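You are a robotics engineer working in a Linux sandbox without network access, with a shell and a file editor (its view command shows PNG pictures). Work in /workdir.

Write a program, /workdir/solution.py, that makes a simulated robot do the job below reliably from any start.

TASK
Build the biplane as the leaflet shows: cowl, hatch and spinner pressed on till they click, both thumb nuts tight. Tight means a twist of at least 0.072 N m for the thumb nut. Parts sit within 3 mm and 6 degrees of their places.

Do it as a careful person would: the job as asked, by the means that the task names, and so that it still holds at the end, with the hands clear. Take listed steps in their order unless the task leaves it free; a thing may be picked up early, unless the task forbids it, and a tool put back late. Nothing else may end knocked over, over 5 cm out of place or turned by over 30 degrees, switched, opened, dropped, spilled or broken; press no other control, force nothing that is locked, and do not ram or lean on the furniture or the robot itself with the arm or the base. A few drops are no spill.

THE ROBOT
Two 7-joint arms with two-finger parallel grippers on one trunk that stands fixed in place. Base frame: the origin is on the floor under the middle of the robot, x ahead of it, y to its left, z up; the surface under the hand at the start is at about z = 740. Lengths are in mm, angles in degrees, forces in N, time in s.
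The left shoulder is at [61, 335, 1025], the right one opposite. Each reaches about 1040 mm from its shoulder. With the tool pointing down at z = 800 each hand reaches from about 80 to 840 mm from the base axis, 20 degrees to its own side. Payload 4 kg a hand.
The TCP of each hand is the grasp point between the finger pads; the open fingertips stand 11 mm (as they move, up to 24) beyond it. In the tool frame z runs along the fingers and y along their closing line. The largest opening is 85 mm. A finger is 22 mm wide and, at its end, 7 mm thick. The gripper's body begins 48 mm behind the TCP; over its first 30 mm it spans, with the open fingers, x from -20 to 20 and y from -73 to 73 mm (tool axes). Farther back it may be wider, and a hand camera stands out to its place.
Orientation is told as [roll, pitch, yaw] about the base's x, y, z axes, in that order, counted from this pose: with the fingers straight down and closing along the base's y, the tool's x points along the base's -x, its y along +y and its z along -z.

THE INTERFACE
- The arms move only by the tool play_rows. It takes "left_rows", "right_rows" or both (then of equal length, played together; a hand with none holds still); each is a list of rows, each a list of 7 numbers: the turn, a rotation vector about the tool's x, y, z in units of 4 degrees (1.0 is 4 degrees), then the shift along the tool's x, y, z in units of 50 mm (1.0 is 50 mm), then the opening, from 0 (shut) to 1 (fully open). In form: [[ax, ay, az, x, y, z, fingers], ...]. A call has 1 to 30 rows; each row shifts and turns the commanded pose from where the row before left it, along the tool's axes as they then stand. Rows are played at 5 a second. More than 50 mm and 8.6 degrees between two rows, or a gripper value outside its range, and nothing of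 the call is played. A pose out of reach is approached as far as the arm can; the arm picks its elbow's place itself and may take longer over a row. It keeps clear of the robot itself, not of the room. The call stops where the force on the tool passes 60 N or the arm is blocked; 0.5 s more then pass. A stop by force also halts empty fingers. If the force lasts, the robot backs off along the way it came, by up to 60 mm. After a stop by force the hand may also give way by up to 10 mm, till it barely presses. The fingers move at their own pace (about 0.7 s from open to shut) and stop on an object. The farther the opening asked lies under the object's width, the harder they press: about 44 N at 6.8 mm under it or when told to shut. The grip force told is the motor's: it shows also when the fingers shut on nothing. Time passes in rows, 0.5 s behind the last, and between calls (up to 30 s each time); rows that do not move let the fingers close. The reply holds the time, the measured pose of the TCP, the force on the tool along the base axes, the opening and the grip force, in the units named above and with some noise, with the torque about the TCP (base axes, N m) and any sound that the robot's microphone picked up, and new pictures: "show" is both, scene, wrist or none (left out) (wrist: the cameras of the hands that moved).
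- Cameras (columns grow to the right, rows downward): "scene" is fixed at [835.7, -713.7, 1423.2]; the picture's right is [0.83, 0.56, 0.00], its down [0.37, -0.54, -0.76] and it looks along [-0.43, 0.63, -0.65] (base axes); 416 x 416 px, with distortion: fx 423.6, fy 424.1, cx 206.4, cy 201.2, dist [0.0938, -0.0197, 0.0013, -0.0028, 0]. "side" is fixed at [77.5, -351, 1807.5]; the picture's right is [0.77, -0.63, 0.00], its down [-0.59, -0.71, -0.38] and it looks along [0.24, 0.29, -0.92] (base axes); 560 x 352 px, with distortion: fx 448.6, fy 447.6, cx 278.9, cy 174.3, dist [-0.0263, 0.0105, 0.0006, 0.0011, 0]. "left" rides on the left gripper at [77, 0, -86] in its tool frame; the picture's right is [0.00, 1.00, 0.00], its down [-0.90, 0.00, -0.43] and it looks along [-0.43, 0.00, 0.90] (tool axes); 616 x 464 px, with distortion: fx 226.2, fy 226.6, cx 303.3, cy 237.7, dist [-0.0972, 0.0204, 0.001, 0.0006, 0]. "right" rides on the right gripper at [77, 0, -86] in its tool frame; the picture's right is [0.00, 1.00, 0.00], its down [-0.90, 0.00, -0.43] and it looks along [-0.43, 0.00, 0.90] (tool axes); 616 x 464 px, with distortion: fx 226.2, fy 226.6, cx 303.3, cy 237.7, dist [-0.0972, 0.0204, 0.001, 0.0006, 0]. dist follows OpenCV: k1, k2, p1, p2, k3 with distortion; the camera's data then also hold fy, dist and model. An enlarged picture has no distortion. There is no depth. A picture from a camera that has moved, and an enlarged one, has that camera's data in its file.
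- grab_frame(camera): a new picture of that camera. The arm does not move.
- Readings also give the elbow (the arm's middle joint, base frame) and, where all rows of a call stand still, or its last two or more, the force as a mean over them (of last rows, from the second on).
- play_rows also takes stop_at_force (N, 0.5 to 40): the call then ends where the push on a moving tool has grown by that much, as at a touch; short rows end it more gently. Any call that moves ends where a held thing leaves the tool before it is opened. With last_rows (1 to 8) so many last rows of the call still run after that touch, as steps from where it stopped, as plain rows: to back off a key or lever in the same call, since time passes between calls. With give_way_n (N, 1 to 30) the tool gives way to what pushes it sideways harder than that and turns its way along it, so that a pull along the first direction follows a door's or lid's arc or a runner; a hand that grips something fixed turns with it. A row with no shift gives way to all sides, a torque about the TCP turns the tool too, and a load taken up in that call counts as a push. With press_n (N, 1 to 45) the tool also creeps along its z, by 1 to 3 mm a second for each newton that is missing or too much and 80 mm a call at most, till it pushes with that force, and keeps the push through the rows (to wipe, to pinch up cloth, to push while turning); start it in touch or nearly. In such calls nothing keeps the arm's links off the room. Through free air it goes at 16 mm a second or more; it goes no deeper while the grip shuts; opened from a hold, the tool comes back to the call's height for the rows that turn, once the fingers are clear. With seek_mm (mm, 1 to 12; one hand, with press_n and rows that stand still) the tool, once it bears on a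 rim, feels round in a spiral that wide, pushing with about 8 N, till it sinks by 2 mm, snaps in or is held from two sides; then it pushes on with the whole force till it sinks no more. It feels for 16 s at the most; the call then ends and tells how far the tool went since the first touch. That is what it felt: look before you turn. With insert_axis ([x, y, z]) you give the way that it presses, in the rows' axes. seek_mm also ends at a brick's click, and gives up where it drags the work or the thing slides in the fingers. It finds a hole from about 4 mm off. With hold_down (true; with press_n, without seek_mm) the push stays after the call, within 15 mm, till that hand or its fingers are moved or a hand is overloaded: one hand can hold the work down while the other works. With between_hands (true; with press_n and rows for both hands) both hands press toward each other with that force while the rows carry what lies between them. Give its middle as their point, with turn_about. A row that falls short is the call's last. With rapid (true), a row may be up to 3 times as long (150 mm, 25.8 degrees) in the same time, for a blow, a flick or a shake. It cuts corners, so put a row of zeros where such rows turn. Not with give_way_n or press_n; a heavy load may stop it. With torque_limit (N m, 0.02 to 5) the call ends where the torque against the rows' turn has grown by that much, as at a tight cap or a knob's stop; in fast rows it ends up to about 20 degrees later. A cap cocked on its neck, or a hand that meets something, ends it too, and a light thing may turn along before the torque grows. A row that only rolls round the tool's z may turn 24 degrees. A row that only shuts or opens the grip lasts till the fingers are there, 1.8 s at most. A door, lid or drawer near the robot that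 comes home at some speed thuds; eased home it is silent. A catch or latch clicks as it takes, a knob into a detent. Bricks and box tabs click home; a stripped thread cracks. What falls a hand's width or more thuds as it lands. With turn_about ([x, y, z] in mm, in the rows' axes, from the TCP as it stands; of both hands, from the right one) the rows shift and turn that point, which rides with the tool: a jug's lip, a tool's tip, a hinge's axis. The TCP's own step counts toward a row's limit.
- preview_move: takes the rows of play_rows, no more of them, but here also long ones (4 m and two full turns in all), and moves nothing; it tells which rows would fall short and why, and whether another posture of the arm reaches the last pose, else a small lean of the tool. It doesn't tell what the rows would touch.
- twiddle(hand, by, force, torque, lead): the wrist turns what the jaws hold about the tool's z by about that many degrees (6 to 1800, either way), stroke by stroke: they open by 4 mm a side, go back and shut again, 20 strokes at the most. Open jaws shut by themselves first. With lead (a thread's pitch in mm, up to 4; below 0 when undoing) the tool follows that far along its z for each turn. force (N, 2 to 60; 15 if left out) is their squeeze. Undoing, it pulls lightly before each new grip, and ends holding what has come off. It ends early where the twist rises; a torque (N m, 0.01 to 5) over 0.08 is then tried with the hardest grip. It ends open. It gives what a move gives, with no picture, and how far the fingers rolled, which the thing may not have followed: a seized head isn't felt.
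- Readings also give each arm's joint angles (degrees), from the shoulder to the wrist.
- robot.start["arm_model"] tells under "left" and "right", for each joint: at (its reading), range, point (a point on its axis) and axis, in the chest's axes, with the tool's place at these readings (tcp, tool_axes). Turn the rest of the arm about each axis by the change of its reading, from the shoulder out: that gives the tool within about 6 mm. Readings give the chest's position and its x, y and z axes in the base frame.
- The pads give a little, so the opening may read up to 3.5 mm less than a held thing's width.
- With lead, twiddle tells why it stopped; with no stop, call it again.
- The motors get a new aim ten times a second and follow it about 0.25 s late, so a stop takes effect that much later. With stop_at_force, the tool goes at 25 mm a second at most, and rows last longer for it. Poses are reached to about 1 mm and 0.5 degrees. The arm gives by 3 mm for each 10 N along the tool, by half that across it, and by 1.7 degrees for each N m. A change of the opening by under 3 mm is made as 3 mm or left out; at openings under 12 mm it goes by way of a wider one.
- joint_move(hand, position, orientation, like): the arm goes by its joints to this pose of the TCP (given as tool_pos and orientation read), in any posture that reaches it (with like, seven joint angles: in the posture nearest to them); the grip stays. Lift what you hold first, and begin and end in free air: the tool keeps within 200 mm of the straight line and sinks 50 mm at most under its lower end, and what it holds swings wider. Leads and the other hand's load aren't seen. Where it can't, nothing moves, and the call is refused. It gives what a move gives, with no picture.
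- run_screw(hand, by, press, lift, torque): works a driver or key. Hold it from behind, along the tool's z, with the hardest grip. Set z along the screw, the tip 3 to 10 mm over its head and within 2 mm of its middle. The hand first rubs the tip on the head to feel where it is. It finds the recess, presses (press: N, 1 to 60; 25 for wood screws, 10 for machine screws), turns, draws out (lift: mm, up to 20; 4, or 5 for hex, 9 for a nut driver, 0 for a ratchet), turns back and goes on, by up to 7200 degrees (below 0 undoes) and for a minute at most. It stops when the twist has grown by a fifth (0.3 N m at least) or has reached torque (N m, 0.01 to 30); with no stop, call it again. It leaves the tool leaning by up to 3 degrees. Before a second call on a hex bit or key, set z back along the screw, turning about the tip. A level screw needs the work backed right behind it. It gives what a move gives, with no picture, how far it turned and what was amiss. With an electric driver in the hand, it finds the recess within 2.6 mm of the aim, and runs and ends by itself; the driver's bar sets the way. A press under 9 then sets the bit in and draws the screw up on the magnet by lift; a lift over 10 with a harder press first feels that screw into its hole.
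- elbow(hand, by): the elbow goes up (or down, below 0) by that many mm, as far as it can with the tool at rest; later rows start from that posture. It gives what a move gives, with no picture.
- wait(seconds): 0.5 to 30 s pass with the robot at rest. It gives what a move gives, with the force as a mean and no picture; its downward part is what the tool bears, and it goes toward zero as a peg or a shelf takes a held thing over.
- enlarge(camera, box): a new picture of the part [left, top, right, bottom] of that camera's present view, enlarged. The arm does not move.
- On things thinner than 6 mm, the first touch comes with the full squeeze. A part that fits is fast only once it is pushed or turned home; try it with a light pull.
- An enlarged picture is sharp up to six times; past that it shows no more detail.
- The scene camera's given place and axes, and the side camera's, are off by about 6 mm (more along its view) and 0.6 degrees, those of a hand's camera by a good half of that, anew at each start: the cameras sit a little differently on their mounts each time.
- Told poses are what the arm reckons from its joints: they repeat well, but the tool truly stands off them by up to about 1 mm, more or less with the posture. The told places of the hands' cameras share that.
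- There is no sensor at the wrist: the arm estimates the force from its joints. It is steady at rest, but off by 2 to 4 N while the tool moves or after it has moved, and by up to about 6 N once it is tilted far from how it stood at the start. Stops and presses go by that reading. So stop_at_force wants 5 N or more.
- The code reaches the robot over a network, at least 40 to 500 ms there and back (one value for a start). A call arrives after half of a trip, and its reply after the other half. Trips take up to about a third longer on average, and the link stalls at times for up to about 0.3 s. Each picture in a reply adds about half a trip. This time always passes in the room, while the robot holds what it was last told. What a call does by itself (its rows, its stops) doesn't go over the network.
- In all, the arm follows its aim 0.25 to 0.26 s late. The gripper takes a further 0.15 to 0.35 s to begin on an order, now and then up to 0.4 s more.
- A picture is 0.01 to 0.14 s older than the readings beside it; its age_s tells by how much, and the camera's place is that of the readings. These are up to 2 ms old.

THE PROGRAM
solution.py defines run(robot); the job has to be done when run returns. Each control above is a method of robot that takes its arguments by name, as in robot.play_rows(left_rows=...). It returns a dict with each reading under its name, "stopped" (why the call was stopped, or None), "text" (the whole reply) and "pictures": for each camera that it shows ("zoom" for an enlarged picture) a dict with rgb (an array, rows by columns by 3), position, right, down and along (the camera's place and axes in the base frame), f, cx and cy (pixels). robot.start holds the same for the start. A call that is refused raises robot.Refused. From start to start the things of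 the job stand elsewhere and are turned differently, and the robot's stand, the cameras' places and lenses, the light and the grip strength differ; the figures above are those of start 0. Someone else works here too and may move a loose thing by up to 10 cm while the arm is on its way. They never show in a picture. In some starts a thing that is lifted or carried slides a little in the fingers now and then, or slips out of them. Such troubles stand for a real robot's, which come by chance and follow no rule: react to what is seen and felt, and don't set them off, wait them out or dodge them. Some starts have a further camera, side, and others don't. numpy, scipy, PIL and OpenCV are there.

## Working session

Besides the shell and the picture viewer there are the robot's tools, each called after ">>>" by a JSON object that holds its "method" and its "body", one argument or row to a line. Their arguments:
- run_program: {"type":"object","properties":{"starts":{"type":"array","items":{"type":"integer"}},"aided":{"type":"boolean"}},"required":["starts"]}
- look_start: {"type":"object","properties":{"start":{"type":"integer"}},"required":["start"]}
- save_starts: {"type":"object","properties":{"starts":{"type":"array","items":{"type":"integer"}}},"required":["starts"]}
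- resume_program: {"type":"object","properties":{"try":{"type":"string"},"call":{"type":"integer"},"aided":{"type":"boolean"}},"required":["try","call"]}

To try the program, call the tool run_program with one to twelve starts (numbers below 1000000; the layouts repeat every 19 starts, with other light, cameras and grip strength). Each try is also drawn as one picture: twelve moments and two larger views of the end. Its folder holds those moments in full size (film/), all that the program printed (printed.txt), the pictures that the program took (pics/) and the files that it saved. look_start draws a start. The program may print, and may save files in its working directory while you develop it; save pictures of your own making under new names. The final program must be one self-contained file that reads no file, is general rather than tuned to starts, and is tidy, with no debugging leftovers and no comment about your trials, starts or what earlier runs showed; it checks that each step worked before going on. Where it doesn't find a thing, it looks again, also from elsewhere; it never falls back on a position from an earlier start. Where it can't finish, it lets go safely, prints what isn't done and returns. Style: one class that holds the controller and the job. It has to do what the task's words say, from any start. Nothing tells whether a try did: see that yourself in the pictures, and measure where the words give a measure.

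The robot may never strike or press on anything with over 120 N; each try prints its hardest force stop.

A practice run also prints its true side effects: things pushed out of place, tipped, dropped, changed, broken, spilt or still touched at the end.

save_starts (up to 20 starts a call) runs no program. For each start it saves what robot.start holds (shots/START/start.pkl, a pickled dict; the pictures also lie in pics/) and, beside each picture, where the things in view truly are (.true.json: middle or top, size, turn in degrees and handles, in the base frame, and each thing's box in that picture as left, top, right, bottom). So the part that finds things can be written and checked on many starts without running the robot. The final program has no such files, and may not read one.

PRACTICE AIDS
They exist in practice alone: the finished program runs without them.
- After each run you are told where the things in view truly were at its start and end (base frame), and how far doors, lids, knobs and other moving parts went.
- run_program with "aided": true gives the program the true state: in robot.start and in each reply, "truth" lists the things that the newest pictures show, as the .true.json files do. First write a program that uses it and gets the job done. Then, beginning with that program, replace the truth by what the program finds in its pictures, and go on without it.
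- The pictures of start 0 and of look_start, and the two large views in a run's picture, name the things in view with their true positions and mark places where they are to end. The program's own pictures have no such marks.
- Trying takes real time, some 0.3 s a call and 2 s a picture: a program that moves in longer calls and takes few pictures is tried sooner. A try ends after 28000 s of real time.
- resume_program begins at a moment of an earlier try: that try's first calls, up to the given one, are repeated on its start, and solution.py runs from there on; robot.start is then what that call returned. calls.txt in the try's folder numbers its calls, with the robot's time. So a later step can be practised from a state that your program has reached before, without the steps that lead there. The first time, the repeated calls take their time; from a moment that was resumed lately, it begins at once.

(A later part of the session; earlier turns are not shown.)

>>> {"method": "run_program", "body": {
  "starts": [226,227,228,229,230,231,257,258,259,260,261,276]
}}

```text
start 226: the program ran to its end; ended at 1585 s after 740 calls; force stops 0; side effects: none; picture: runs/056_start226/film.png
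truly, at the start (base frame, mm): lower wing middle [593.0, 282.0, 768.0], turned -90.0 degrees; lower wing middle [513.0, -311.0, 768.0], turned -90.0 degrees; wing strut middle [526.0, 120.0, 799.0], turned -90.0 degrees; wing strut middle [526.0, -150.0, 799.0], turned -90.0 degrees; upper wing middle [593.0, -255.0, 768.0], turned -90.0 degrees; tailplane middle [514.0, 290.0, 766.0], turned -90.0 degrees; tail fin middle [595.0, 164.0, 781.0], turned -90.0 degrees; micro receiver middle [356.0, -105.0, 762.0], turned 58.0 degrees; two-cell battery middle [382.0, -177.0, 764.0], turned -82.0 degrees; nose motor middle [387.0, 220.0, 768.0], turned -90.0 degrees; small propeller middle [409.0, 320.0, 782.0], turned -90.0 degrees; thumb nut middle [315.0, -376.0, 758.0], turned -162.0 degrees; thumb nut middle [338.0, -284.0, 758.0], turned 111.0 degrees; top cowl middle [296.0, -91.0, 761.0], turned 30.0 degrees; canopy hatch middle [308.0, -200.0, 766.0], turned -127.0 degrees; spinner cone middle [369.0, -355.0, 781.0], turned -90.0 degrees
truly, at the end (base frame, mm): lower wing middle [435.0, 63.0, 779.0], turned -90.0 degrees; lower wing middle [435.0, -90.0, 779.0], turned -90.0 degrees; wing strut middle [430.0, 95.0, 822.0], turned -90.0 degrees; wing strut middle [431.0, -122.0, 822.0], turned -90.0 degrees; upper wing middle [435.0, -14.0, 868.0], turned -90.0 degrees; tailplane middle [593.0, -13.0, 814.0], turned -90.0 degrees; tail fin middle [599.0, -13.0, 834.0], turned -90.0 degrees; micro receiver middle [391.0, -14.0, 815.0], turned -89.0 degrees; two-cell battery middle [494.0, -13.0, 813.0], turned -90.0 degrees; nose motor middle [350.0, -14.0, 796.0], turned -90.0 degrees; small propeller middle [339.0, -14.0, 795.0], turned -90.0 degrees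; thumb nut middle [430.0, -38.0, 878.0], turned 164.0 degrees; thumb nut middle [430.0, 10.0, 878.0], turned 54.0 degrees; top cowl middle [391.0, -14.0, 821.0], turned -90.0 degrees; canopy hatch middle [494.0, -13.0, 826.0], turned 90.0 degrees; spinner cone middle [325.0, -14.0, 795.0], turned -90.0 degrees
/workdir/runs/056_start226
The biplane is built.

start 227: the program ran to its end; ended at 1867 s after 831 calls; force stops 0; side effects: none; picture: runs/056_start227/film.png
truly, at the start (base frame, mm): lower wing middle [593.0, 282.0, 768.0], turned -90.0 degrees; lower wing middle [513.0, -311.0, 768.0], turned -90.0 degrees; wing strut middle [526.0, 120.0, 799.0], turned -90.0 degrees; wing strut middle [526.0, -150.0, 799.0], turned -90.0 degrees; upper wing middle [593.0, -255.0, 768.0], turned -90.0 degrees; tailplane middle [514.0, 290.0, 766.0], turned -90.0 degrees; tail fin middle [595.0, 164.0, 781.0], turned -90.0 degrees; micro receiver middle [458.0, 173.0, 762.0], turned -38.0 degrees; two-cell battery middle [505.0, -198.0, 764.0], turned -18.0 degrees; nose motor middle [387.0, 220.0, 768.0], turned -90.0 degrees; small propeller middle [409.0, 320.0, 782.0], turned -90.0 degrees; thumb nut middle [288.0, -223.0, 758.0], turned 57.0 degrees; thumb nut middle [439.0, -185.0, 758.0], turned 12.0 degrees; top cowl middle [531.0, 400.0, 759.0], turned 147.0 degrees; canopy hatch middle [348.0, -172.0, 766.0], turned -112.0 degrees; spinner cone middle [369.0, -355.0, 781.0], turned -90.0 degrees
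truly, at the end (base frame, mm): lower wing middle [434.0, 61.0, 779.0], turned -90.0 degrees; lower wing middle [436.0, -92.0, 779.0], turned -89.0 degrees; wing strut middle [429.0, 94.0, 822.0], turned -89.0 degrees; wing strut middle [431.0, -124.0, 822.0], turned -89.0 degrees; upper wing middle [435.0, -15.0, 868.0], turned -89.0 degrees; tailplane middle [593.0, -15.0, 814.0], turned -90.0 degrees; tail fin middle [598.0, -15.0, 834.0], turned -90.0 degrees; micro receiver middle [391.0, -16.0, 815.0], turned -90.0 degrees; two-cell battery middle [494.0, -15.0, 813.0], turned -90.0 degrees; nose motor middle [350.0, -16.0, 796.0], turned -90.0 degrees; small propeller middle [338.0, -16.0, 795.0], turned -90.0 degrees; thumb nut middle [429.0, 9.0, 878.0], turned -16.0 degrees; thumb nut middle [429.0, -39.0, 878.0], turned -10.0 degrees; top cowl middle [390.0, -15.0, 821.0], turned -89.0 degrees; canopy hatch middle [493.0, -15.0, 826.0], turned 90.0 degrees; spinner cone middle [325.0, -16.0, 795.0], turned -90.0 degrees
/workdir/runs/056_start227
tailplane: the fingers missed the tailplane
The biplane is built.

start 228: the program ran to its end; ended at 1822 s after 755 calls; force stops 0; side effects: none; picture: runs/056_start228/film.png
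truly, at the start (base frame, mm): lower wing middle [543.0, 231.0, 768.0], turned -90.0 degrees; lower wing middle [463.0, -361.0, 768.0], turned -90.0 degrees; wing strut middle [476.0, 70.0, 799.0], turned -90.0 degrees; wing strut middle [476.0, -200.0, 799.0], turned -90.0 degrees; upper wing middle [543.0, -305.0, 768.0], turned -90.0 degrees; tailplane middle [464.0, 240.0, 766.0], turned -90.0 degrees; tail fin middle [546.0, 114.0, 781.0], turned -90.0 degrees; micro receiver middle [249.0, 130.0, 762.0], turned 160.0 degrees; two-cell battery middle [358.0, -392.0, 764.0], turned -167.0 degrees; nose motor middle [337.0, 170.0, 768.0], turned -90.0 degrees; small propeller middle [359.0, 270.0, 782.0], turned -90.0 degrees; thumb nut middle [276.0, -262.0, 758.0], turned 121.0 degrees; thumb nut middle [285.0, -307.0, 758.0], turned 47.0 degrees; top cowl middle [555.0, 23.0, 761.0], turned -97.0 degrees; canopy hatch middle [378.0, -231.0, 766.0], turned -68.0 degrees; spinner cone middle [319.0, -405.0, 781.0], turned -90.0 degrees
truly, at the end (base frame, mm): lower wing middle [384.0, 10.0, 779.0], turned -90.0 degrees; lower wing middle [383.0, -143.0, 779.0], turned -90.0 degrees; wing strut middle [379.0, 42.0, 822.0], turned -90.0 degrees; wing strut middle [378.0, -176.0, 822.0], turned -90.0 degrees; upper wing middle [384.0, -67.0, 868.0], turned -90.0 degrees; tailplane middle [541.0, -67.0, 814.0], turned -91.0 degrees; tail fin middle [547.0, -67.0, 834.0], turned -90.0 degrees; micro receiver middle [340.0, -67.0, 815.0], turned 89.0 degrees; two-cell battery middle [443.0, -67.0, 813.0], turned 90.0 degrees; nose motor middle [299.0, -67.0, 796.0], turned -90.0 degrees; small propeller middle [287.0, -67.0, 795.0], turned -90.0 degrees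; thumb nut middle [379.0, -43.0, 878.0], turned 59.0 degrees; thumb nut middle [379.0, -91.0, 878.0], turned 140.0 degrees; top cowl middle [340.0, -67.0, 821.0], turned 89.0 degrees; canopy hatch middle [443.0, -67.0, 826.0], turned -90.0 degrees; spinner cone middle [274.0, -66.0, 795.0], turned -90.0 degrees
/workdir/runs/056_start228
The biplane is built.

start 229: the program ran to its end; ended at 1742 s after 757 calls; force stops 0; side effects: none; picture: runs/056_start229/film.png
truly, at the start (base frame, mm): lower wing middle [593.0, 281.0, 768.0], turned -90.0 degrees; lower wing middle [513.0, -311.0, 768.0], turned -90.0 degrees; wing strut middle [526.0, 120.0, 799.0], turned -90.0 degrees; wing strut middle [526.0, -150.0, 799.0], turned -90.0 degrees; upper wing middle [593.0, -255.0, 768.0], turned -90.0 degrees; tailplane middle [514.0, 290.0, 766.0], turned -90.0 degrees; tail fin middle [596.0, 164.0, 781.0], turned -90.0 degrees; micro receiver middle [367.0, 322.0, 762.0], turned -94.0 degrees; two-cell battery middle [310.0, -184.0, 764.0], turned -42.0 degrees; nose motor middle [387.0, 220.0, 768.0], turned -90.0 degrees; small propeller middle [409.0, 320.0, 782.0], turned -90.0 degrees; thumb nut middle [458.0, -301.0, 758.0], turned 126.0 degrees; thumb nut middle [408.0, -364.0, 758.0], turned 174.0 degrees; top cowl middle [347.0, -110.0, 761.0], turned 33.0 degrees; canopy hatch middle [389.0, -184.0, 766.0], turned -116.0 degrees; spinner cone middle [369.0, -355.0, 781.0], turned -90.0 degrees
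truly, at the end (base frame, mm): lower wing middle [434.0, 63.0, 779.0], turned -90.0 degrees; lower wing middle [435.0, -90.0, 779.0], turned -90.0 degrees; wing strut middle [429.0, 95.0, 822.0], turned -90.0 degrees; wing strut middle [431.0, -122.0, 822.0], turned -90.0 degrees; upper wing middle [435.0, -13.0, 868.0], turned -90.0 degrees; tailplane middle [593.0, -12.0, 814.0], turned -90.0 degrees; tail fin middle [598.0, -12.0, 834.0], turned -90.0 degrees; micro receiver middle [391.0, -13.0, 815.0], turned 90.0 degrees; two-cell battery middle [494.0, -13.0, 813.0], turned -90.0 degrees; nose motor middle [350.0, -14.0, 796.0], turned -90.0 degrees; small propeller middle [338.0, -14.0, 795.0], turned -89.0 degrees; thumb nut middle [429.0, 11.0, 878.0], turned -114.0 degrees; thumb nut middle [430.0, -37.0, 878.0], turned -176.0 degrees; top cowl middle [391.0, -14.0, 821.0], turned -89.0 degrees; canopy hatch middle [494.0, -13.0, 826.0], turned 91.0 degrees; spinner cone middle [325.0, -14.0, 795.0], turned -90.0 degrees
/workdir/runs/056_start229
The biplane is built.

start 230: the program ran to its end; ended at 1574 s after 788 calls; force stops 0; side effects: none; picture: runs/056_start230/film.png
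truly, at the start (base frame, mm): lower wing middle [593.0, 232.0, 768.0], turned -90.0 degrees; lower wing middle [513.0, -361.0, 768.0], turned -90.0 degrees; wing strut middle [526.0, 70.0, 799.0], turned -90.0 degrees; wing strut middle [526.0, -200.0, 799.0], turned -90.0 degrees; upper wing middle [593.0, -305.0, 768.0], turned -90.0 degrees; tailplane middle [514.0, 240.0, 766.0], turned -90.0 degrees; tail fin middle [595.0, 114.0, 781.0], turned -90.0 degrees; micro receiver middle [464.0, 243.0, 762.0], turned -99.0 degrees; two-cell battery middle [445.0, -238.0, 764.0], turned 111.0 degrees; nose motor middle [387.0, 170.0, 768.0], turned -90.0 degrees; small propeller middle [409.0, 270.0, 782.0], turned -90.0 degrees; thumb nut middle [500.0, -244.0, 758.0], turned 62.0 degrees; thumb nut middle [295.0, -221.0, 758.0], turned 51.0 degrees; top cowl middle [525.0, 143.0, 761.0], turned -97.0 degrees; canopy hatch middle [326.0, -342.0, 766.0], turned -170.0 degrees; spinner cone middle [369.0, -405.0, 781.0], turned -90.0 degrees
truly, at the end (base frame, mm): lower wing middle [434.0, 13.0, 779.0], turned -90.0 degrees; lower wing middle [435.0, -140.0, 779.0], turned -90.0 degrees; wing strut middle [429.0, 45.0, 822.0], turned -90.0 degrees; wing strut middle [430.0, -172.0, 822.0], turned -90.0 degrees; upper wing middle [435.0, -63.0, 868.0], turned -90.0 degrees; tailplane middle [593.0, -63.0, 814.0], turned -90.0 degrees; tail fin middle [598.0, -62.0, 834.0], turned -89.0 degrees; micro receiver middle [390.0, -64.0, 815.0], turned 90.0 degrees; two-cell battery middle [494.0, -63.0, 813.0], turned 90.0 degrees; nose motor middle [350.0, -64.0, 796.0], turned -90.0 degrees; small propeller middle [338.0, -64.0, 795.0], turned -90.0 degrees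; thumb nut middle [429.0, -87.0, 878.0], turned 9.0 degrees; thumb nut middle [429.0, -39.0, 878.0], turned 160.0 degrees; top cowl middle [390.0, -64.0, 821.0], turned 90.0 degrees; canopy hatch middle [493.0, -63.0, 826.0], turned 90.0 degrees; spinner cone middle [325.0, -64.0, 795.0], turned -89.0 degrees
/workdir/runs/056_start230
The biplane is built.

start 231: the program ran to its end; ended at 1518 s after 758 calls; force stops 0; side effects: none; picture: runs/056_start231/film.png
truly, at the start (base frame, mm): lower wing middle [593.0, 332.0, 768.0], turned -90.0 degrees; lower wing middle [513.0, -261.0, 768.0], turned -90.0 degrees; wing strut middle [526.0, 170.0, 799.0], turned -90.0 degrees; wing strut middle [526.0, -100.0, 799.0], turned -90.0 degrees; upper wing middle [593.0, -205.0, 768.0], turned -90.0 degrees; tailplane middle [514.0, 340.0, 766.0], turned -90.0 degrees; tail fin middle [595.0, 214.0, 781.0], turned -90.0 degrees; micro receiver middle [367.0, 323.0, 762.0], turned 7.0 degrees; two-cell battery middle [466.0, -109.0, 764.0], turned -52.0 degrees; nose motor middle [387.0, 270.0, 768.0], turned -90.0 degrees; small propeller middle [409.0, 370.0, 782.0], turned -90.0 degrees; thumb nut middle [332.0, -195.0, 758.0], turned -56.0 degrees; thumb nut middle [369.0, -325.0, 758.0], turned 12.0 degrees; top cowl middle [330.0, 90.0, 761.0], turned -98.0 degrees; canopy hatch middle [393.0, -157.0, 766.0], turned -158.0 degrees; spinner cone middle [369.0, -305.0, 781.0], turned -90.0 degrees
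truly, at the end (base frame, mm): lower wing middle [434.0, 113.0, 779.0], turned -89.0 degrees; lower wing middle [436.0, -39.0, 780.0], turned -89.0 degrees; wing strut middle [429.0, 146.0, 822.0], turned -89.0 degrees; wing strut middle [432.0, -72.0, 823.0], turned -89.0 degrees; upper wing middle [435.0, 37.0, 868.0], turned -89.0 degrees; tailplane middle [593.0, 40.0, 815.0], turned -89.0 degrees; tail fin middle [599.0, 40.0, 835.0], turned -89.0 degrees; micro receiver middle [391.0, 37.0, 815.0], turned -89.0 degrees; two-cell battery middle [494.0, 38.0, 813.0], turned -89.0 degrees; nose motor middle [350.0, 36.0, 796.0], turned -89.0 degrees; small propeller middle [338.0, 36.0, 795.0], turned -89.0 degrees; thumb nut middle [430.0, 62.0, 878.0], turned 74.0 degrees; thumb nut middle [430.0, 14.0, 879.0], turned -96.0 degrees; top cowl middle [391.0, 37.0, 821.0], turned -89.0 degrees; canopy hatch middle [494.0, 38.0, 826.0], turned 91.0 degrees; spinner cone middle [325.0, 36.0, 795.0], turned -89.0 degrees
/workdir/runs/056_start231
The biplane is built.

start 257: the program ran to its end; ended at 1177 s after 884 calls; force stops 0; side effects: none; picture: runs/056_start257/film.png
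truly, at the start (base frame, mm): lower wing middle [743.0, 331.0, 768.0], turned -90.0 degrees; lower wing middle [663.0, -261.0, 768.0], turned -90.0 degrees; wing strut middle [676.0, 170.0, 799.0], turned -90.0 degrees; wing strut middle [676.0, -100.0, 799.0], turned -90.0 degrees; upper wing middle [743.0, -205.0, 768.0], turned -90.0 degrees; tailplane middle [664.0, 340.0, 766.0], turned -90.0 degrees; tail fin middle [746.0, 214.0, 781.0], turned -90.0 degrees; micro receiver middle [453.0, 335.0, 762.0], turned -71.0 degrees; two-cell battery middle [544.0, -219.0, 764.0], turned 99.0 degrees; nose motor middle [537.0, 270.0, 768.0], turned -90.0 degrees; small propeller middle [559.0, 370.0, 782.0], turned -90.0 degrees; thumb nut middle [490.0, -198.0, 758.0], turned -64.0 degrees; thumb nut middle [453.0, -116.0, 758.0], turned -145.0 degrees; top cowl middle [439.0, -34.0, 761.0], turned -14.0 degrees; canopy hatch middle [436.0, -276.0, 766.0], turned -14.0 degrees; spinner cone middle [519.0, -305.0, 781.0], turned -90.0 degrees
truly, at the end (base frame, mm): lower wing middle [743.0, 331.0, 768.0], turned -90.0 degrees; lower wing middle [663.0, -261.0, 768.0], turned -90.0 degrees; wing strut middle [676.0, 170.0, 799.0], turned -90.0 degrees; wing strut middle [676.0, -100.0, 799.0], turned -90.0 degrees; upper wing middle [743.0, -205.0, 768.0], turned -90.0 degrees; tailplane middle [711.0, 31.0, 819.0], turned -81.0 degrees; tail fin middle [746.0, 213.0, 781.0], turned -90.0 degrees; micro receiver middle [541.0, 34.0, 815.0], turned -90.0 degrees; nose motor middle [501.0, 34.0, 796.0], turned -90.0 degrees; small propeller middle [489.0, 34.0, 795.0], turned -90.0 degrees; thumb nut middle [490.0, -198.0, 758.0], turned -64.0 degrees; thumb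 nut middle [453.0, -116.0, 758.0], turned -145.0 degrees; top cowl middle [541.0, 34.0, 821.0], turned -90.0 degrees; canopy hatch middle [644.0, 33.0, 826.0], turned -90.0 degrees; spinner cone middle [475.0, 34.0, 795.0], turned -90.0 degrees
/workdir/runs/056_start257
tailplane: the tailplane slipped out of the fingers
The tailplane is not to be found.
Not done: tailplane, fin, left wing, right wing, left strut, right strut, upper wing, left nut, right nut

start 258: the program crashed; ended at 1671 s after 848 calls; force stops 0; side effects: none; picture: runs/056_start258/film.png
truly, at the start (base frame, mm): lower wing middle [543.0, 331.0, 768.0], turned -90.0 degrees; lower wing middle [463.0, -261.0, 768.0], turned -90.0 degrees; wing strut middle [476.0, 170.0, 799.0], turned -90.0 degrees; wing strut middle [476.0, -100.0, 799.0], turned -90.0 degrees; upper wing middle [543.0, -205.0, 768.0], turned -90.0 degrees; tailplane middle [464.0, 340.0, 766.0], turned -90.0 degrees; tail fin middle [546.0, 214.0, 781.0], turned -90.0 degrees; micro receiver middle [402.0, 363.0, 762.0], turned -84.0 degrees; two-cell battery middle [277.0, -244.0, 764.0], turned 69.0 degrees; nose motor middle [337.0, 270.0, 768.0], turned -90.0 degrees; small propeller middle [359.0, 370.0, 782.0], turned -90.0 degrees; thumb nut middle [200.0, -291.0, 746.0], turned 159.0 degrees; thumb nut middle [383.0, -107.0, 758.0], turned -26.0 degrees; top cowl middle [265.0, 174.0, 761.0], turned -17.0 degrees; canopy hatch middle [282.0, -177.0, 766.0], turned 115.0 degrees; spinner cone middle [319.0, -305.0, 781.0], turned -90.0 degrees
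truly, at the end (base frame, mm): lower wing middle [385.0, 113.0, 779.0], turned -90.0 degrees; lower wing middle [384.0, -40.0, 779.0], turned -90.0 degrees; wing strut middle [380.0, 145.0, 822.0], turned -90.0 degrees; wing strut middle [379.0, -73.0, 822.0], turned -90.0 degrees; upper wing middle [384.0, 36.0, 868.0], turned -90.0 degrees; tailplane middle [542.0, 35.0, 814.0], turned -91.0 degrees; tail fin middle [548.0, 35.0, 834.0], turned -90.0 degrees; micro receiver middle [340.0, 37.0, 815.0], turned -90.0 degrees; two-cell battery middle [443.0, 35.0, 813.0], turned -90.0 degrees; nose motor middle [300.0, 37.0, 796.0], turned -90.0 degrees; small propeller middle [288.0, 37.0, 795.0], turned -91.0 degrees; thumb nut middle [340.0, -200.0, 761.0], turned 173.0 degrees; thumb nut middle [380.0, 60.0, 878.0], turned -75.0 degrees; top cowl middle [340.0, 37.0, 821.0], turned -91.0 degrees; canopy hatch middle [443.0, 36.0, 826.0], turned 89.0 degrees; spinner cone middle [275.0, 37.0, 795.0], turned -90.0 degrees
/workdir/runs/056_start258
Traceback (most recent call last):
  File "solution.py", line 2432, in run
    try: b.build()
         ~~~~~~~^^
  File "solution.py", line 2269, in build
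    if not all(name in self.mounted or self.mount(name) for name in PARTS):
           ~~~^^^^^^^^^^^^^^^^^^^^^^^^^^^^^^^^^^^^^^^^^^^^^^^^^^^^^^^^^^^^
  File "solution.py", line 2269, in <genexpr>
    if not all(name in self.mounted or self.mount(name) for name in PARTS):
                                       ~~~~~~~~~~^^^^^^
  File "solution.py", line 2408, in mount
    self.ntrouble=0; self.checkpoint('before '+name); self.log('==== MOUNT',name); r=super().mount(name)
                                                                                     ~~~~~~~~~~~~~^^^^^^
  File "solution.py", line 2237, in mount
    self.attempt(name)
    ~~~~~~~~~~~~^^^^^^
  File "solution.py", line 2400, in attempt
    try: return super().attempt(name)
                ~~~~~~~~~~~~~~~^^^^^^
  File "solution.py", line 2199, in attempt
    elif taken := self.take_up(name):
                  ~~~~~~~~~~~~^^^^^^
  File "solution.py", line 2166, in take_up
    taken = self.turn_over(name) if stubborn and awkwardness(name, lying[2, :3]) > 45 else None
            ~~~~~~~~~~~~~~^^^^^^
  File "solution.py", line 1724, in turn_over
    choice = self.choose(name, (plan for plan in plans if any(self.takings(taker, name, plan.grip))), [giver])
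  File "solution.py", line 2374, in choose
    t=time.process_time(); r=super().choose(name,plans,*a)
                             ~~~~~~~~~~~~~~^^^^^^^^^^^^^^^
  File "solution.py", line 1473, in choose
    while batch := list(islice(plans, 8)):
                   ~~~~^^^^^^^^^^^^^^^^^^
  File "solution.py", line 1724, in <genexpr>
    choice = self.choose(name, (plan for plan in plans if any(self.takings(taker, name, plan.grip))), [giver])
                                                 ^^^^^
  File "solution.py", line 1428, in plans
    lean = angle_between((end @ tools)[:, :3, 2], DOWNWARD)
                          ~~~~^~~~~~~
ValueError: matmul: Input operand 1 has a mismatch in its core dimension 0, with gufunc signature (n?,k),(k,m?)->(n?,m?) (size 0 is different from 4)

start 259: the program ran to its end; ended at 2026 s after 829 calls; force stops 0; side effects: none; picture: runs/056_start259/film.png
truly, at the start (base frame, mm): lower wing middle [593.0, 281.0, 768.0], turned -90.0 degrees; lower wing middle [513.0, -311.0, 768.0], turned -90.0 degrees; wing strut middle [526.0, 120.0, 799.0], turned -90.0 degrees; wing strut middle [526.0, -150.0, 799.0], turned -90.0 degrees; upper wing middle [593.0, -255.0, 768.0], turned -90.0 degrees; tailplane middle [514.0, 290.0, 766.0], turned -90.0 degrees; tail fin middle [596.0, 164.0, 781.0], turned -90.0 degrees; micro receiver middle [317.0, 114.0, 762.0], turned 171.0 degrees; two-cell battery middle [514.0, -193.0, 764.0], turned -141.0 degrees; nose motor middle [387.0, 220.0, 768.0], turned -90.0 degrees; small propeller middle [409.0, 320.0, 782.0], turned -90.0 degrees; thumb nut middle [413.0, -210.0, 758.0], turned 132.0 degrees; thumb nut middle [309.0, -355.0, 758.0], turned -85.0 degrees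; top cowl middle [360.0, 337.0, 761.0], turned 149.0 degrees; canopy hatch middle [416.0, -271.0, 766.0], turned -121.0 degrees; spinner cone middle [369.0, -355.0, 781.0], turned -90.0 degrees
truly, at the end (base frame, mm): lower wing middle [434.0, 64.0, 779.0], turned -89.0 degrees; lower wing middle [437.0, -89.0, 780.0], turned -89.0 degrees; wing strut middle [429.0, 97.0, 822.0], turned -89.0 degrees; wing strut middle [433.0, -121.0, 823.0], turned -89.0 degrees; upper wing middle [435.0, -12.0, 868.0], turned -89.0 degrees; tailplane middle [593.0, -10.0, 815.0], turned -90.0 degrees; tail fin middle [598.0, -9.0, 835.0], turned -89.0 degrees; micro receiver middle [391.0, -13.0, 815.0], turned 91.0 degrees; two-cell battery middle [494.0, -11.0, 813.0], turned 91.0 degrees; nose motor middle [350.0, -14.0, 796.0], turned -89.0 degrees; small propeller middle [338.0, -14.0, 796.0], turned -89.0 degrees; thumb nut middle [430.0, 12.0, 879.0], turned 86.0 degrees; thumb nut middle [430.0, -36.0, 879.0], turned -146.0 degrees; top cowl middle [391.0, -13.0, 822.0], turned 91.0 degrees; canopy hatch middle [494.0, -11.0, 826.0], turned 91.0 degrees; spinner cone middle [325.0, -14.0, 796.0], turned -89.0 degrees
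/workdir/runs/056_start259
tailplane: the tailplane slipped out of the fingers
The biplane is built.

start 260: the program ran to its end; ended at 1799 s after 833 calls; force stops 0; side effects: none; picture: runs/056_start260/film.png
truly, at the start (base frame, mm): lower wing middle [593.0, 431.0, 768.0], turned -90.0 degrees; lower wing middle [513.0, -161.0, 768.0], turned -90.0 degrees; wing strut middle [526.0, 270.0, 799.0], turned -90.0 degrees; wing strut middle [526.0, 0.0, 799.0], turned -90.0 degrees; upper wing middle [593.0, -105.0, 768.0], turned -90.0 degrees; tailplane middle [514.0, 440.0, 766.0], turned -90.0 degrees; tail fin middle [596.0, 314.0, 781.0], turned -90.0 degrees; micro receiver middle [449.0, 505.0, 762.0], turned -3.0 degrees; two-cell battery middle [282.0, -143.0, 764.0], turned 24.0 degrees; nose motor middle [387.0, 370.0, 768.0], turned -90.0 degrees; small propeller middle [409.0, 470.0, 782.0], turned -90.0 degrees; thumb nut middle [470.0, -50.0, 758.0], turned 123.0 degrees; thumb nut middle [378.0, -171.0, 758.0], turned -134.0 degrees; top cowl middle [344.0, 490.0, 761.0], turned -51.0 degrees; canopy hatch middle [375.0, -83.0, 766.0], turned -177.0 degrees; spinner cone middle [369.0, -205.0, 781.0], turned -90.0 degrees
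truly, at the end (base frame, mm): lower wing middle [433.0, 213.0, 779.0], turned -89.0 degrees; lower wing middle [436.0, 60.0, 779.0], turned -89.0 degrees; wing strut middle [428.0, 245.0, 822.0], turned -89.0 degrees; wing strut middle [431.0, 28.0, 822.0], turned -89.0 degrees; upper wing middle [435.0, 136.0, 868.0], turned -89.0 degrees; tailplane middle [593.0, 137.0, 814.0], turned -89.0 degrees; tail fin middle [598.0, 137.0, 834.0], turned -90.0 degrees; micro receiver middle [390.0, 136.0, 815.0], turned -90.0 degrees; two-cell battery middle [493.0, 136.0, 813.0], turned -89.0 degrees; nose motor middle [350.0, 136.0, 796.0], turned -90.0 degrees; small propeller middle [338.0, 136.0, 795.0], turned -90.0 degrees; thumb nut middle [430.0, 112.0, 878.0], turned 70.0 degrees; thumb nut middle [429.0, 160.0, 878.0], turned 138.0 degrees; top cowl middle [390.0, 136.0, 821.0], turned -90.0 degrees; canopy hatch middle [493.0, 137.0, 826.0], turned 90.0 degrees; spinner cone middle [325.0, 136.0, 795.0], turned -90.0 degrees
/workdir/runs/056_start260
fin: the fin is unclear in the fingers
The biplane is built.

start 261: the program ran to its end; ended at 1610 s after 803 calls; force stops 0; side effects: none; picture: runs/056_start261/film.png
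truly, at the start (base frame, mm): lower wing middle [593.0, 332.0, 768.0], turned -90.0 degrees; lower wing middle [513.0, -261.0, 768.0], turned -90.0 degrees; wing strut middle [526.0, 170.0, 799.0], turned -90.0 degrees; wing strut middle [526.0, -100.0, 799.0], turned -90.0 degrees; upper wing middle [593.0, -205.0, 768.0], turned -90.0 degrees; tailplane middle [514.0, 340.0, 766.0], turned -90.0 degrees; tail fin middle [595.0, 214.0, 781.0], turned -90.0 degrees; micro receiver middle [378.0, 366.0, 762.0], turned -38.0 degrees; two-cell battery middle [435.0, -254.0, 764.0], turned 97.0 degrees; nose motor middle [387.0, 270.0, 768.0], turned -90.0 degrees; small propeller middle [409.0, 370.0, 782.0], turned -90.0 degrees; thumb nut middle [396.0, -166.0, 758.0], turned -56.0 degrees; thumb nut middle [334.0, -235.0, 758.0], turned -109.0 degrees; top cowl middle [326.0, 93.0, 761.0], turned 0.0 degrees; canopy hatch middle [328.0, -175.0, 766.0], turned 111.0 degrees; spinner cone middle [369.0, -305.0, 781.0], turned -90.0 degrees
truly, at the end (base frame, mm): lower wing middle [433.0, 113.0, 779.0], turned -89.0 degrees; lower wing middle [434.0, -40.0, 779.0], turned -90.0 degrees; wing strut middle [428.0, 145.0, 822.0], turned -89.0 degrees; wing strut middle [429.0, -73.0, 822.0], turned -89.0 degrees; upper wing middle [434.0, 36.0, 868.0], turned -89.0 degrees; tailplane middle [592.0, 36.0, 814.0], turned -89.0 degrees; tail fin middle [597.0, 36.0, 834.0], turned -90.0 degrees; micro receiver middle [390.0, 36.0, 815.0], turned -90.0 degrees; two-cell battery middle [493.0, 36.0, 813.0], turned 90.0 degrees; nose motor middle [349.0, 37.0, 796.0], turned -90.0 degrees; small propeller middle [337.0, 37.0, 795.0], turned -90.0 degrees; thumb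 nut middle [429.0, 12.0, 878.0], turned 78.0 degrees; thumb nut middle [429.0, 60.0, 878.0], turned -154.0 degrees; top cowl middle [390.0, 36.0, 821.0], turned 90.0 degrees; canopy hatch middle [493.0, 36.0, 826.0], turned 90.0 degrees; spinner cone middle [324.0, 37.0, 795.0], turned -90.0 degrees
/workdir/runs/056_start261
The biplane is built.

start 276: the program ran to its end; ended at 1717 s after 875 calls; force stops 0; side effects: none; picture: runs/056_start276/film.png
truly, at the start (base frame, mm): lower wing middle [743.0, 332.0, 768.0], turned -90.0 degrees; lower wing middle [663.0, -261.0, 768.0], turned -90.0 degrees; wing strut middle [676.0, 170.0, 799.0], turned -90.0 degrees; wing strut middle [676.0, -100.0, 799.0], turned -90.0 degrees; upper wing middle [743.0, -205.0, 768.0], turned -90.0 degrees; tailplane middle [664.0, 340.0, 766.0], turned -90.0 degrees; tail fin middle [745.0, 214.0, 781.0], turned -90.0 degrees; micro receiver middle [453.0, 335.0, 762.0], turned -71.0 degrees; two-cell battery middle [544.0, -219.0, 764.0], turned 99.0 degrees; nose motor middle [537.0, 270.0, 768.0], turned -90.0 degrees; small propeller middle [559.0, 370.0, 782.0], turned -90.0 degrees; thumb nut middle [490.0, -198.0, 758.0], turned -64.0 degrees; thumb nut middle [453.0, -116.0, 758.0], turned -145.0 degrees; top cowl middle [439.0, -34.0, 761.0], turned -14.0 degrees; canopy hatch middle [436.0, -276.0, 766.0], turned -14.0 degrees; spinner cone middle [519.0, -305.0, 781.0], turned -90.0 degrees
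truly, at the end (base frame, mm): lower wing middle [583.0, 112.0, 779.0], turned -89.0 degrees; lower wing middle [584.0, -41.0, 779.0], turned -89.0 degrees; wing strut middle [578.0, 144.0, 822.0], turned -89.0 degrees; wing strut middle [580.0, -73.0, 822.0], turned -89.0 degrees; upper wing middle [584.0, 35.0, 868.0], turned -89.0 degrees; tailplane middle [742.0, 37.0, 814.0], turned -90.0 degrees; tail fin middle [747.0, 37.0, 834.0], turned -90.0 degrees; micro receiver middle [540.0, 35.0, 815.0], turned -90.0 degrees; two-cell battery middle [643.0, 36.0, 813.0], turned -90.0 degrees; nose motor middle [499.0, 35.0, 796.0], turned -90.0 degrees; small propeller middle [487.0, 35.0, 795.0], turned -90.0 degrees; thumb nut middle [579.0, 12.0, 878.0], turned -126.0 degrees; thumb nut middle [579.0, 60.0, 878.0], turned -54.0 degrees; top cowl middle [540.0, 36.0, 821.0], turned -90.0 degrees; canopy hatch middle [643.0, 36.0, 826.0], turned -90.0 degrees; spinner cone middle [474.0, 35.0, 795.0], turned -90.0 degrees
/workdir/runs/056_start276
battery: the battery is not where it was
The biplane is built.
```

```bash
cd /workdir && grep -n "nut" runs/056_start258/log.txt | grep -v "cand\|fit[0-9]\|carry\|CHECK" | cut -c1-210 | head -60
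```

```text
32:[208s c119] rec28 left nut 0.80 [4.1, -142.1, 0.1, -2.0, -0.2, -158.7] awk 2 13.6s
34:[232s c129] rec30 right nut 0.84 [-178.9, -326.3, 1.3, 28.5, -177.5, 0.0] awk 180 1.4s
238:[755s c457] PLAN left nut right grip [0.0, 0.0, 4.0, 0.0, 0.0, 180.0] gap 16 from [4.2, -142.0, 0.1, 0.0, -0.0, 47.3] lean 0 to None 0.2s
241:[772s c464] LAY DOWN left nut
243:[782s c470] RELEASE left nut at [-39.8, -240.1, -0.5, 0.1, 0.0, 47.5] awk 0
245:[798s c480] rec124 left nut 0.82 [-39.8, -239.7, 0.2, 0.0, 0.0, 12.5] awk 0 1.5s
358:[1082s c660] ==== MOUNT left nut
359:[1082s c662] PLAN left nut right grip [0.0, 0.0, 4.0, 0.0, 0.0, 0.0] gap 16 from [-39.8, -239.7, 0.2, 0.0, 0.0, 14.5] lean 0 to [-0.0, 25.1, 120.0, 0.0, 0.0, 90.1] 0.3s
392:[1394s c713] ==== DONE left nut True rel seat [0.2, 0.6, -0.4, -0.1, -0.7, -0.4]
394:[1394s c713] ==== MOUNT right nut
395:[1394s c713] NO PLAN right nut 0.2s
396:[1409s c720] PLAN right nut right grip [4.0, 0.0, 4.0, -0.0, -135.0, -0.0] gap 16 from [-179.0, -326.3, 1.3, -25.4, 178.2, 0.0] lean 45 to None 0.8s
399:[1426s c727] LAY DOWN right nut
401:[1445s c739] RELEASE right nut at [-41.8, -245.8, 13.0, -68.7, 87.0, 52.6] awk 105
403:[1465s c750] rec197 right nut 0.89 [-44.0, -248.6, 9.1, -59.9, 75.0, 59.7] awk 90 1.4s
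404:[1465s c750] NO PLAN right nut 0.0s
405:[1465s c751] PLAN right nut right grip [4.0, 0.0, 8.0, -0.0, -90.0, -0.0] gap 16 from [-44.0, -248.6, 9.0, -59.8, 74.9, 59.8] lean 0 to None 0.1s
408:[1490s c758] LAY DOWN right nut
410:[1501s c764] RELEASE right nut at [-40.2, -245.9, 5.8, -40.1, 50.4, 69.0] awk 60
412:[1521s c775] rec199 right nut 0.92 [-42.8, -242.3, 9.3, -61.8, 74.0, 61.6] awk 90 1.3s
413:[1521s c775] NO PLAN right nut 0.0s
414:[1521s c776] PLAN right nut right grip [4.0, 0.0, 8.0, -0.0, -90.0, -0.0] gap 16 from [-42.8, -242.3, 9.2, -61.7, 73.8, 61.7] lean 0 to None 0.1s
417:[1546s c783] LAY DOWN right nut
419:[1557s c789] RELEASE right nut at [-40.3, -245.7, 6.1, -41.5, 49.5, 71.9] awk 60
421:[1577s c800] rec201 right nut 0.91 [-41.5, -242.3, 9.3, -63.3, 73.2, 63.0] awk 90 1.3s
422:[1577s c800] NO PLAN right nut 0.0s
423:[1577s c801] PLAN right nut right grip [4.0, -0.0, 9.0, -143.0, 0.0, 110.0] gap 16 from [-41.5, -242.3, 9.3, -63.1, 73.0, 63.1] lean 15 to None 0.1s
426:[1597s c808] LAY DOWN right nut
428:[1609s c814] RELEASE right nut at [-40.3, -245.6, 6.4, -42.6, 49.2, 73.7] awk 60
430:[1624s c824] rec203 right nut 0.89 [-40.8, -241.8, 9.2, -64.5, 72.5, 64.3] awk 90 1.3s
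431:[1624s c824] NO PLAN right nut 0.0s
432:[1624s c825] PLAN right nut right grip [4.0, -0.0, 9.0, -143.0, 0.0, 110.0] gap 16 from [-40.8, -241.8, 9.1, -64.3, 72.3, 64.3] lean 15 to None 0.1s
435:[1644s c832] LAY DOWN right nut
437:[1655s c838] RELEASE right nut at [-40.4, -246.1, 7.0, -43.3, 48.6, 74.8] awk 60
439:[1671s c848] rec205 right nut 0.86 [-40.0, -241.7, 9.1, -64.3, 72.6, 64.1] awk 90 1.2s
440:[1671s c848] NO PLAN right nut 0.0s
441:[1671s c848] !! TROUBLE right nut ValueError('matmul: Input operand 1 has a mismatch in its core dimension 0, with gufunc signature (n?,k),(k,m?)->(n?,m?) (size 0 is different from 4)')
```

```bash
cd /workdir && sed -n '/MOUNT tailplane/,$p' runs/056_start257/log.txt | grep -v "fit[0-9]* \(easel\|fusel\)" | cut -c1-170 | head -40
```

```text
[614s c411] ==== MOUNT tailplane
[624s c429] PLAN tailplane left grip [15.0, -10.0, 4.0, -12.0, 12.0, 89.0] gap 16 from [70.5, 305.0, 12.0, 0.0, 0.0, 0.0] lean 15 to [148.8, -0.7, 60.0, 0.0, 0.0, 0.3] 3.
[635s c432] fit130 tailplane 0.97 doubt 0.06 d [-0.8, 0.7, 0.7, 0.1, -0.0, 0.3]
[641s c435] fingers left 0.0 -> 42.0 26.9
[643s c437] carry tailplane [114, 114, 92] 0.2s
[649s c440] watch True [122.0, -166.0, 199.0] [-0.3, -22.0, 90.3]
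[651s c443] fit134 tailplane 0.98 doubt 0.07 d [-0.2, -0.4, -0.9, 0.1, 0.3, 0.2]
   c444 play_rows {'stopped': 'stopped in row 2 (left hand): the held thing left the tool'}
[654s c445] !! TROUBLE tailplane RuntimeError('the tailplane slipped out of the fingers')
[655s c446] fingers left 6.0 -> 6.0 0.0
[682s c460] PLANE [1.5, -2.3, 0.0, 0.0, 0.0, 0.0] True
[709s c503] cand151 tailplane [[167.0, 49.0]]
[739s c534] rec152 tailplane 0.34 [157.4, -19.9, 5.1, 179.2, 16.1, 0.0] awk 180 15.1s
[766s c539] cand157 tailplane [[135.0, -6.0]]
[783s c566] rec158 tailplane 0.39 [152.1, -16.1, 6.8, -11.4, -30.7, 6.4] awk 63 14.7s
[804s c570] cand163 tailplane [[133.0, 11.0]]
[829s c600] rec164 tailplane 0.51 [149.4, -13.9, 10.9, -172.2, -15.1, -45.2] awk 180 13.2s
[849s c604] cand169 tailplane []
[861s c610] cand174 tailplane []
[875s c616] cand179 tailplane []
[885s c622] cand184 tailplane [[134.0, -9.0]]
[909s c652] rec185 tailplane 0.51 [150.1, -15.8, 10.7, 164.8, 10.4, 45.1] awk 178 13.0s
[928s c656] cand190 tailplane []
[953s c703] rec191 tailplane 0.22 [79.0, 309.3, 9.7, -0.8, 0.2, -0.1] awk 1 0.2s
[968s c710] cand196 tailplane [[132.0, 8.0]]
[999s c741] rec197 tailplane 0.41 [151.8, -17.3, 8.6, -10.7, -30.8, 6.6] awk 62 13.1s
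[1024s c746] cand202 tailplane [[136.0, -5.0]]
[1039s c773] rec203 tailplane 0.45 [147.7, -16.5, 14.5, 161.9, 9.1, 44.2] awk 177 12.8s
[1059s c777] cand208 tailplane [[135.0, 10.0]]
[1067s c783] cand213 tailplane []
[1078s c789] cand218 tailplane []
[1093s c795] cand223 tailplane []
[1103s c801] cand228 tailplane [[133.0, -10.0]]
[1128s c831] rec229 tailplane 0.38 [153.1, -14.6, 5.6, -1.5, -30.4, 9.1] awk 61 12.5s
[1146s c835] cand234 tailplane []
[1171s c882] rec235 tailplane 0.24 [74.7, 309.9, 7.5, -0.1, -0.1, 0.3] awk 0 0.3s
[1177s c884] CHECKPOINT end call 884 real 1028 cpu 206
```

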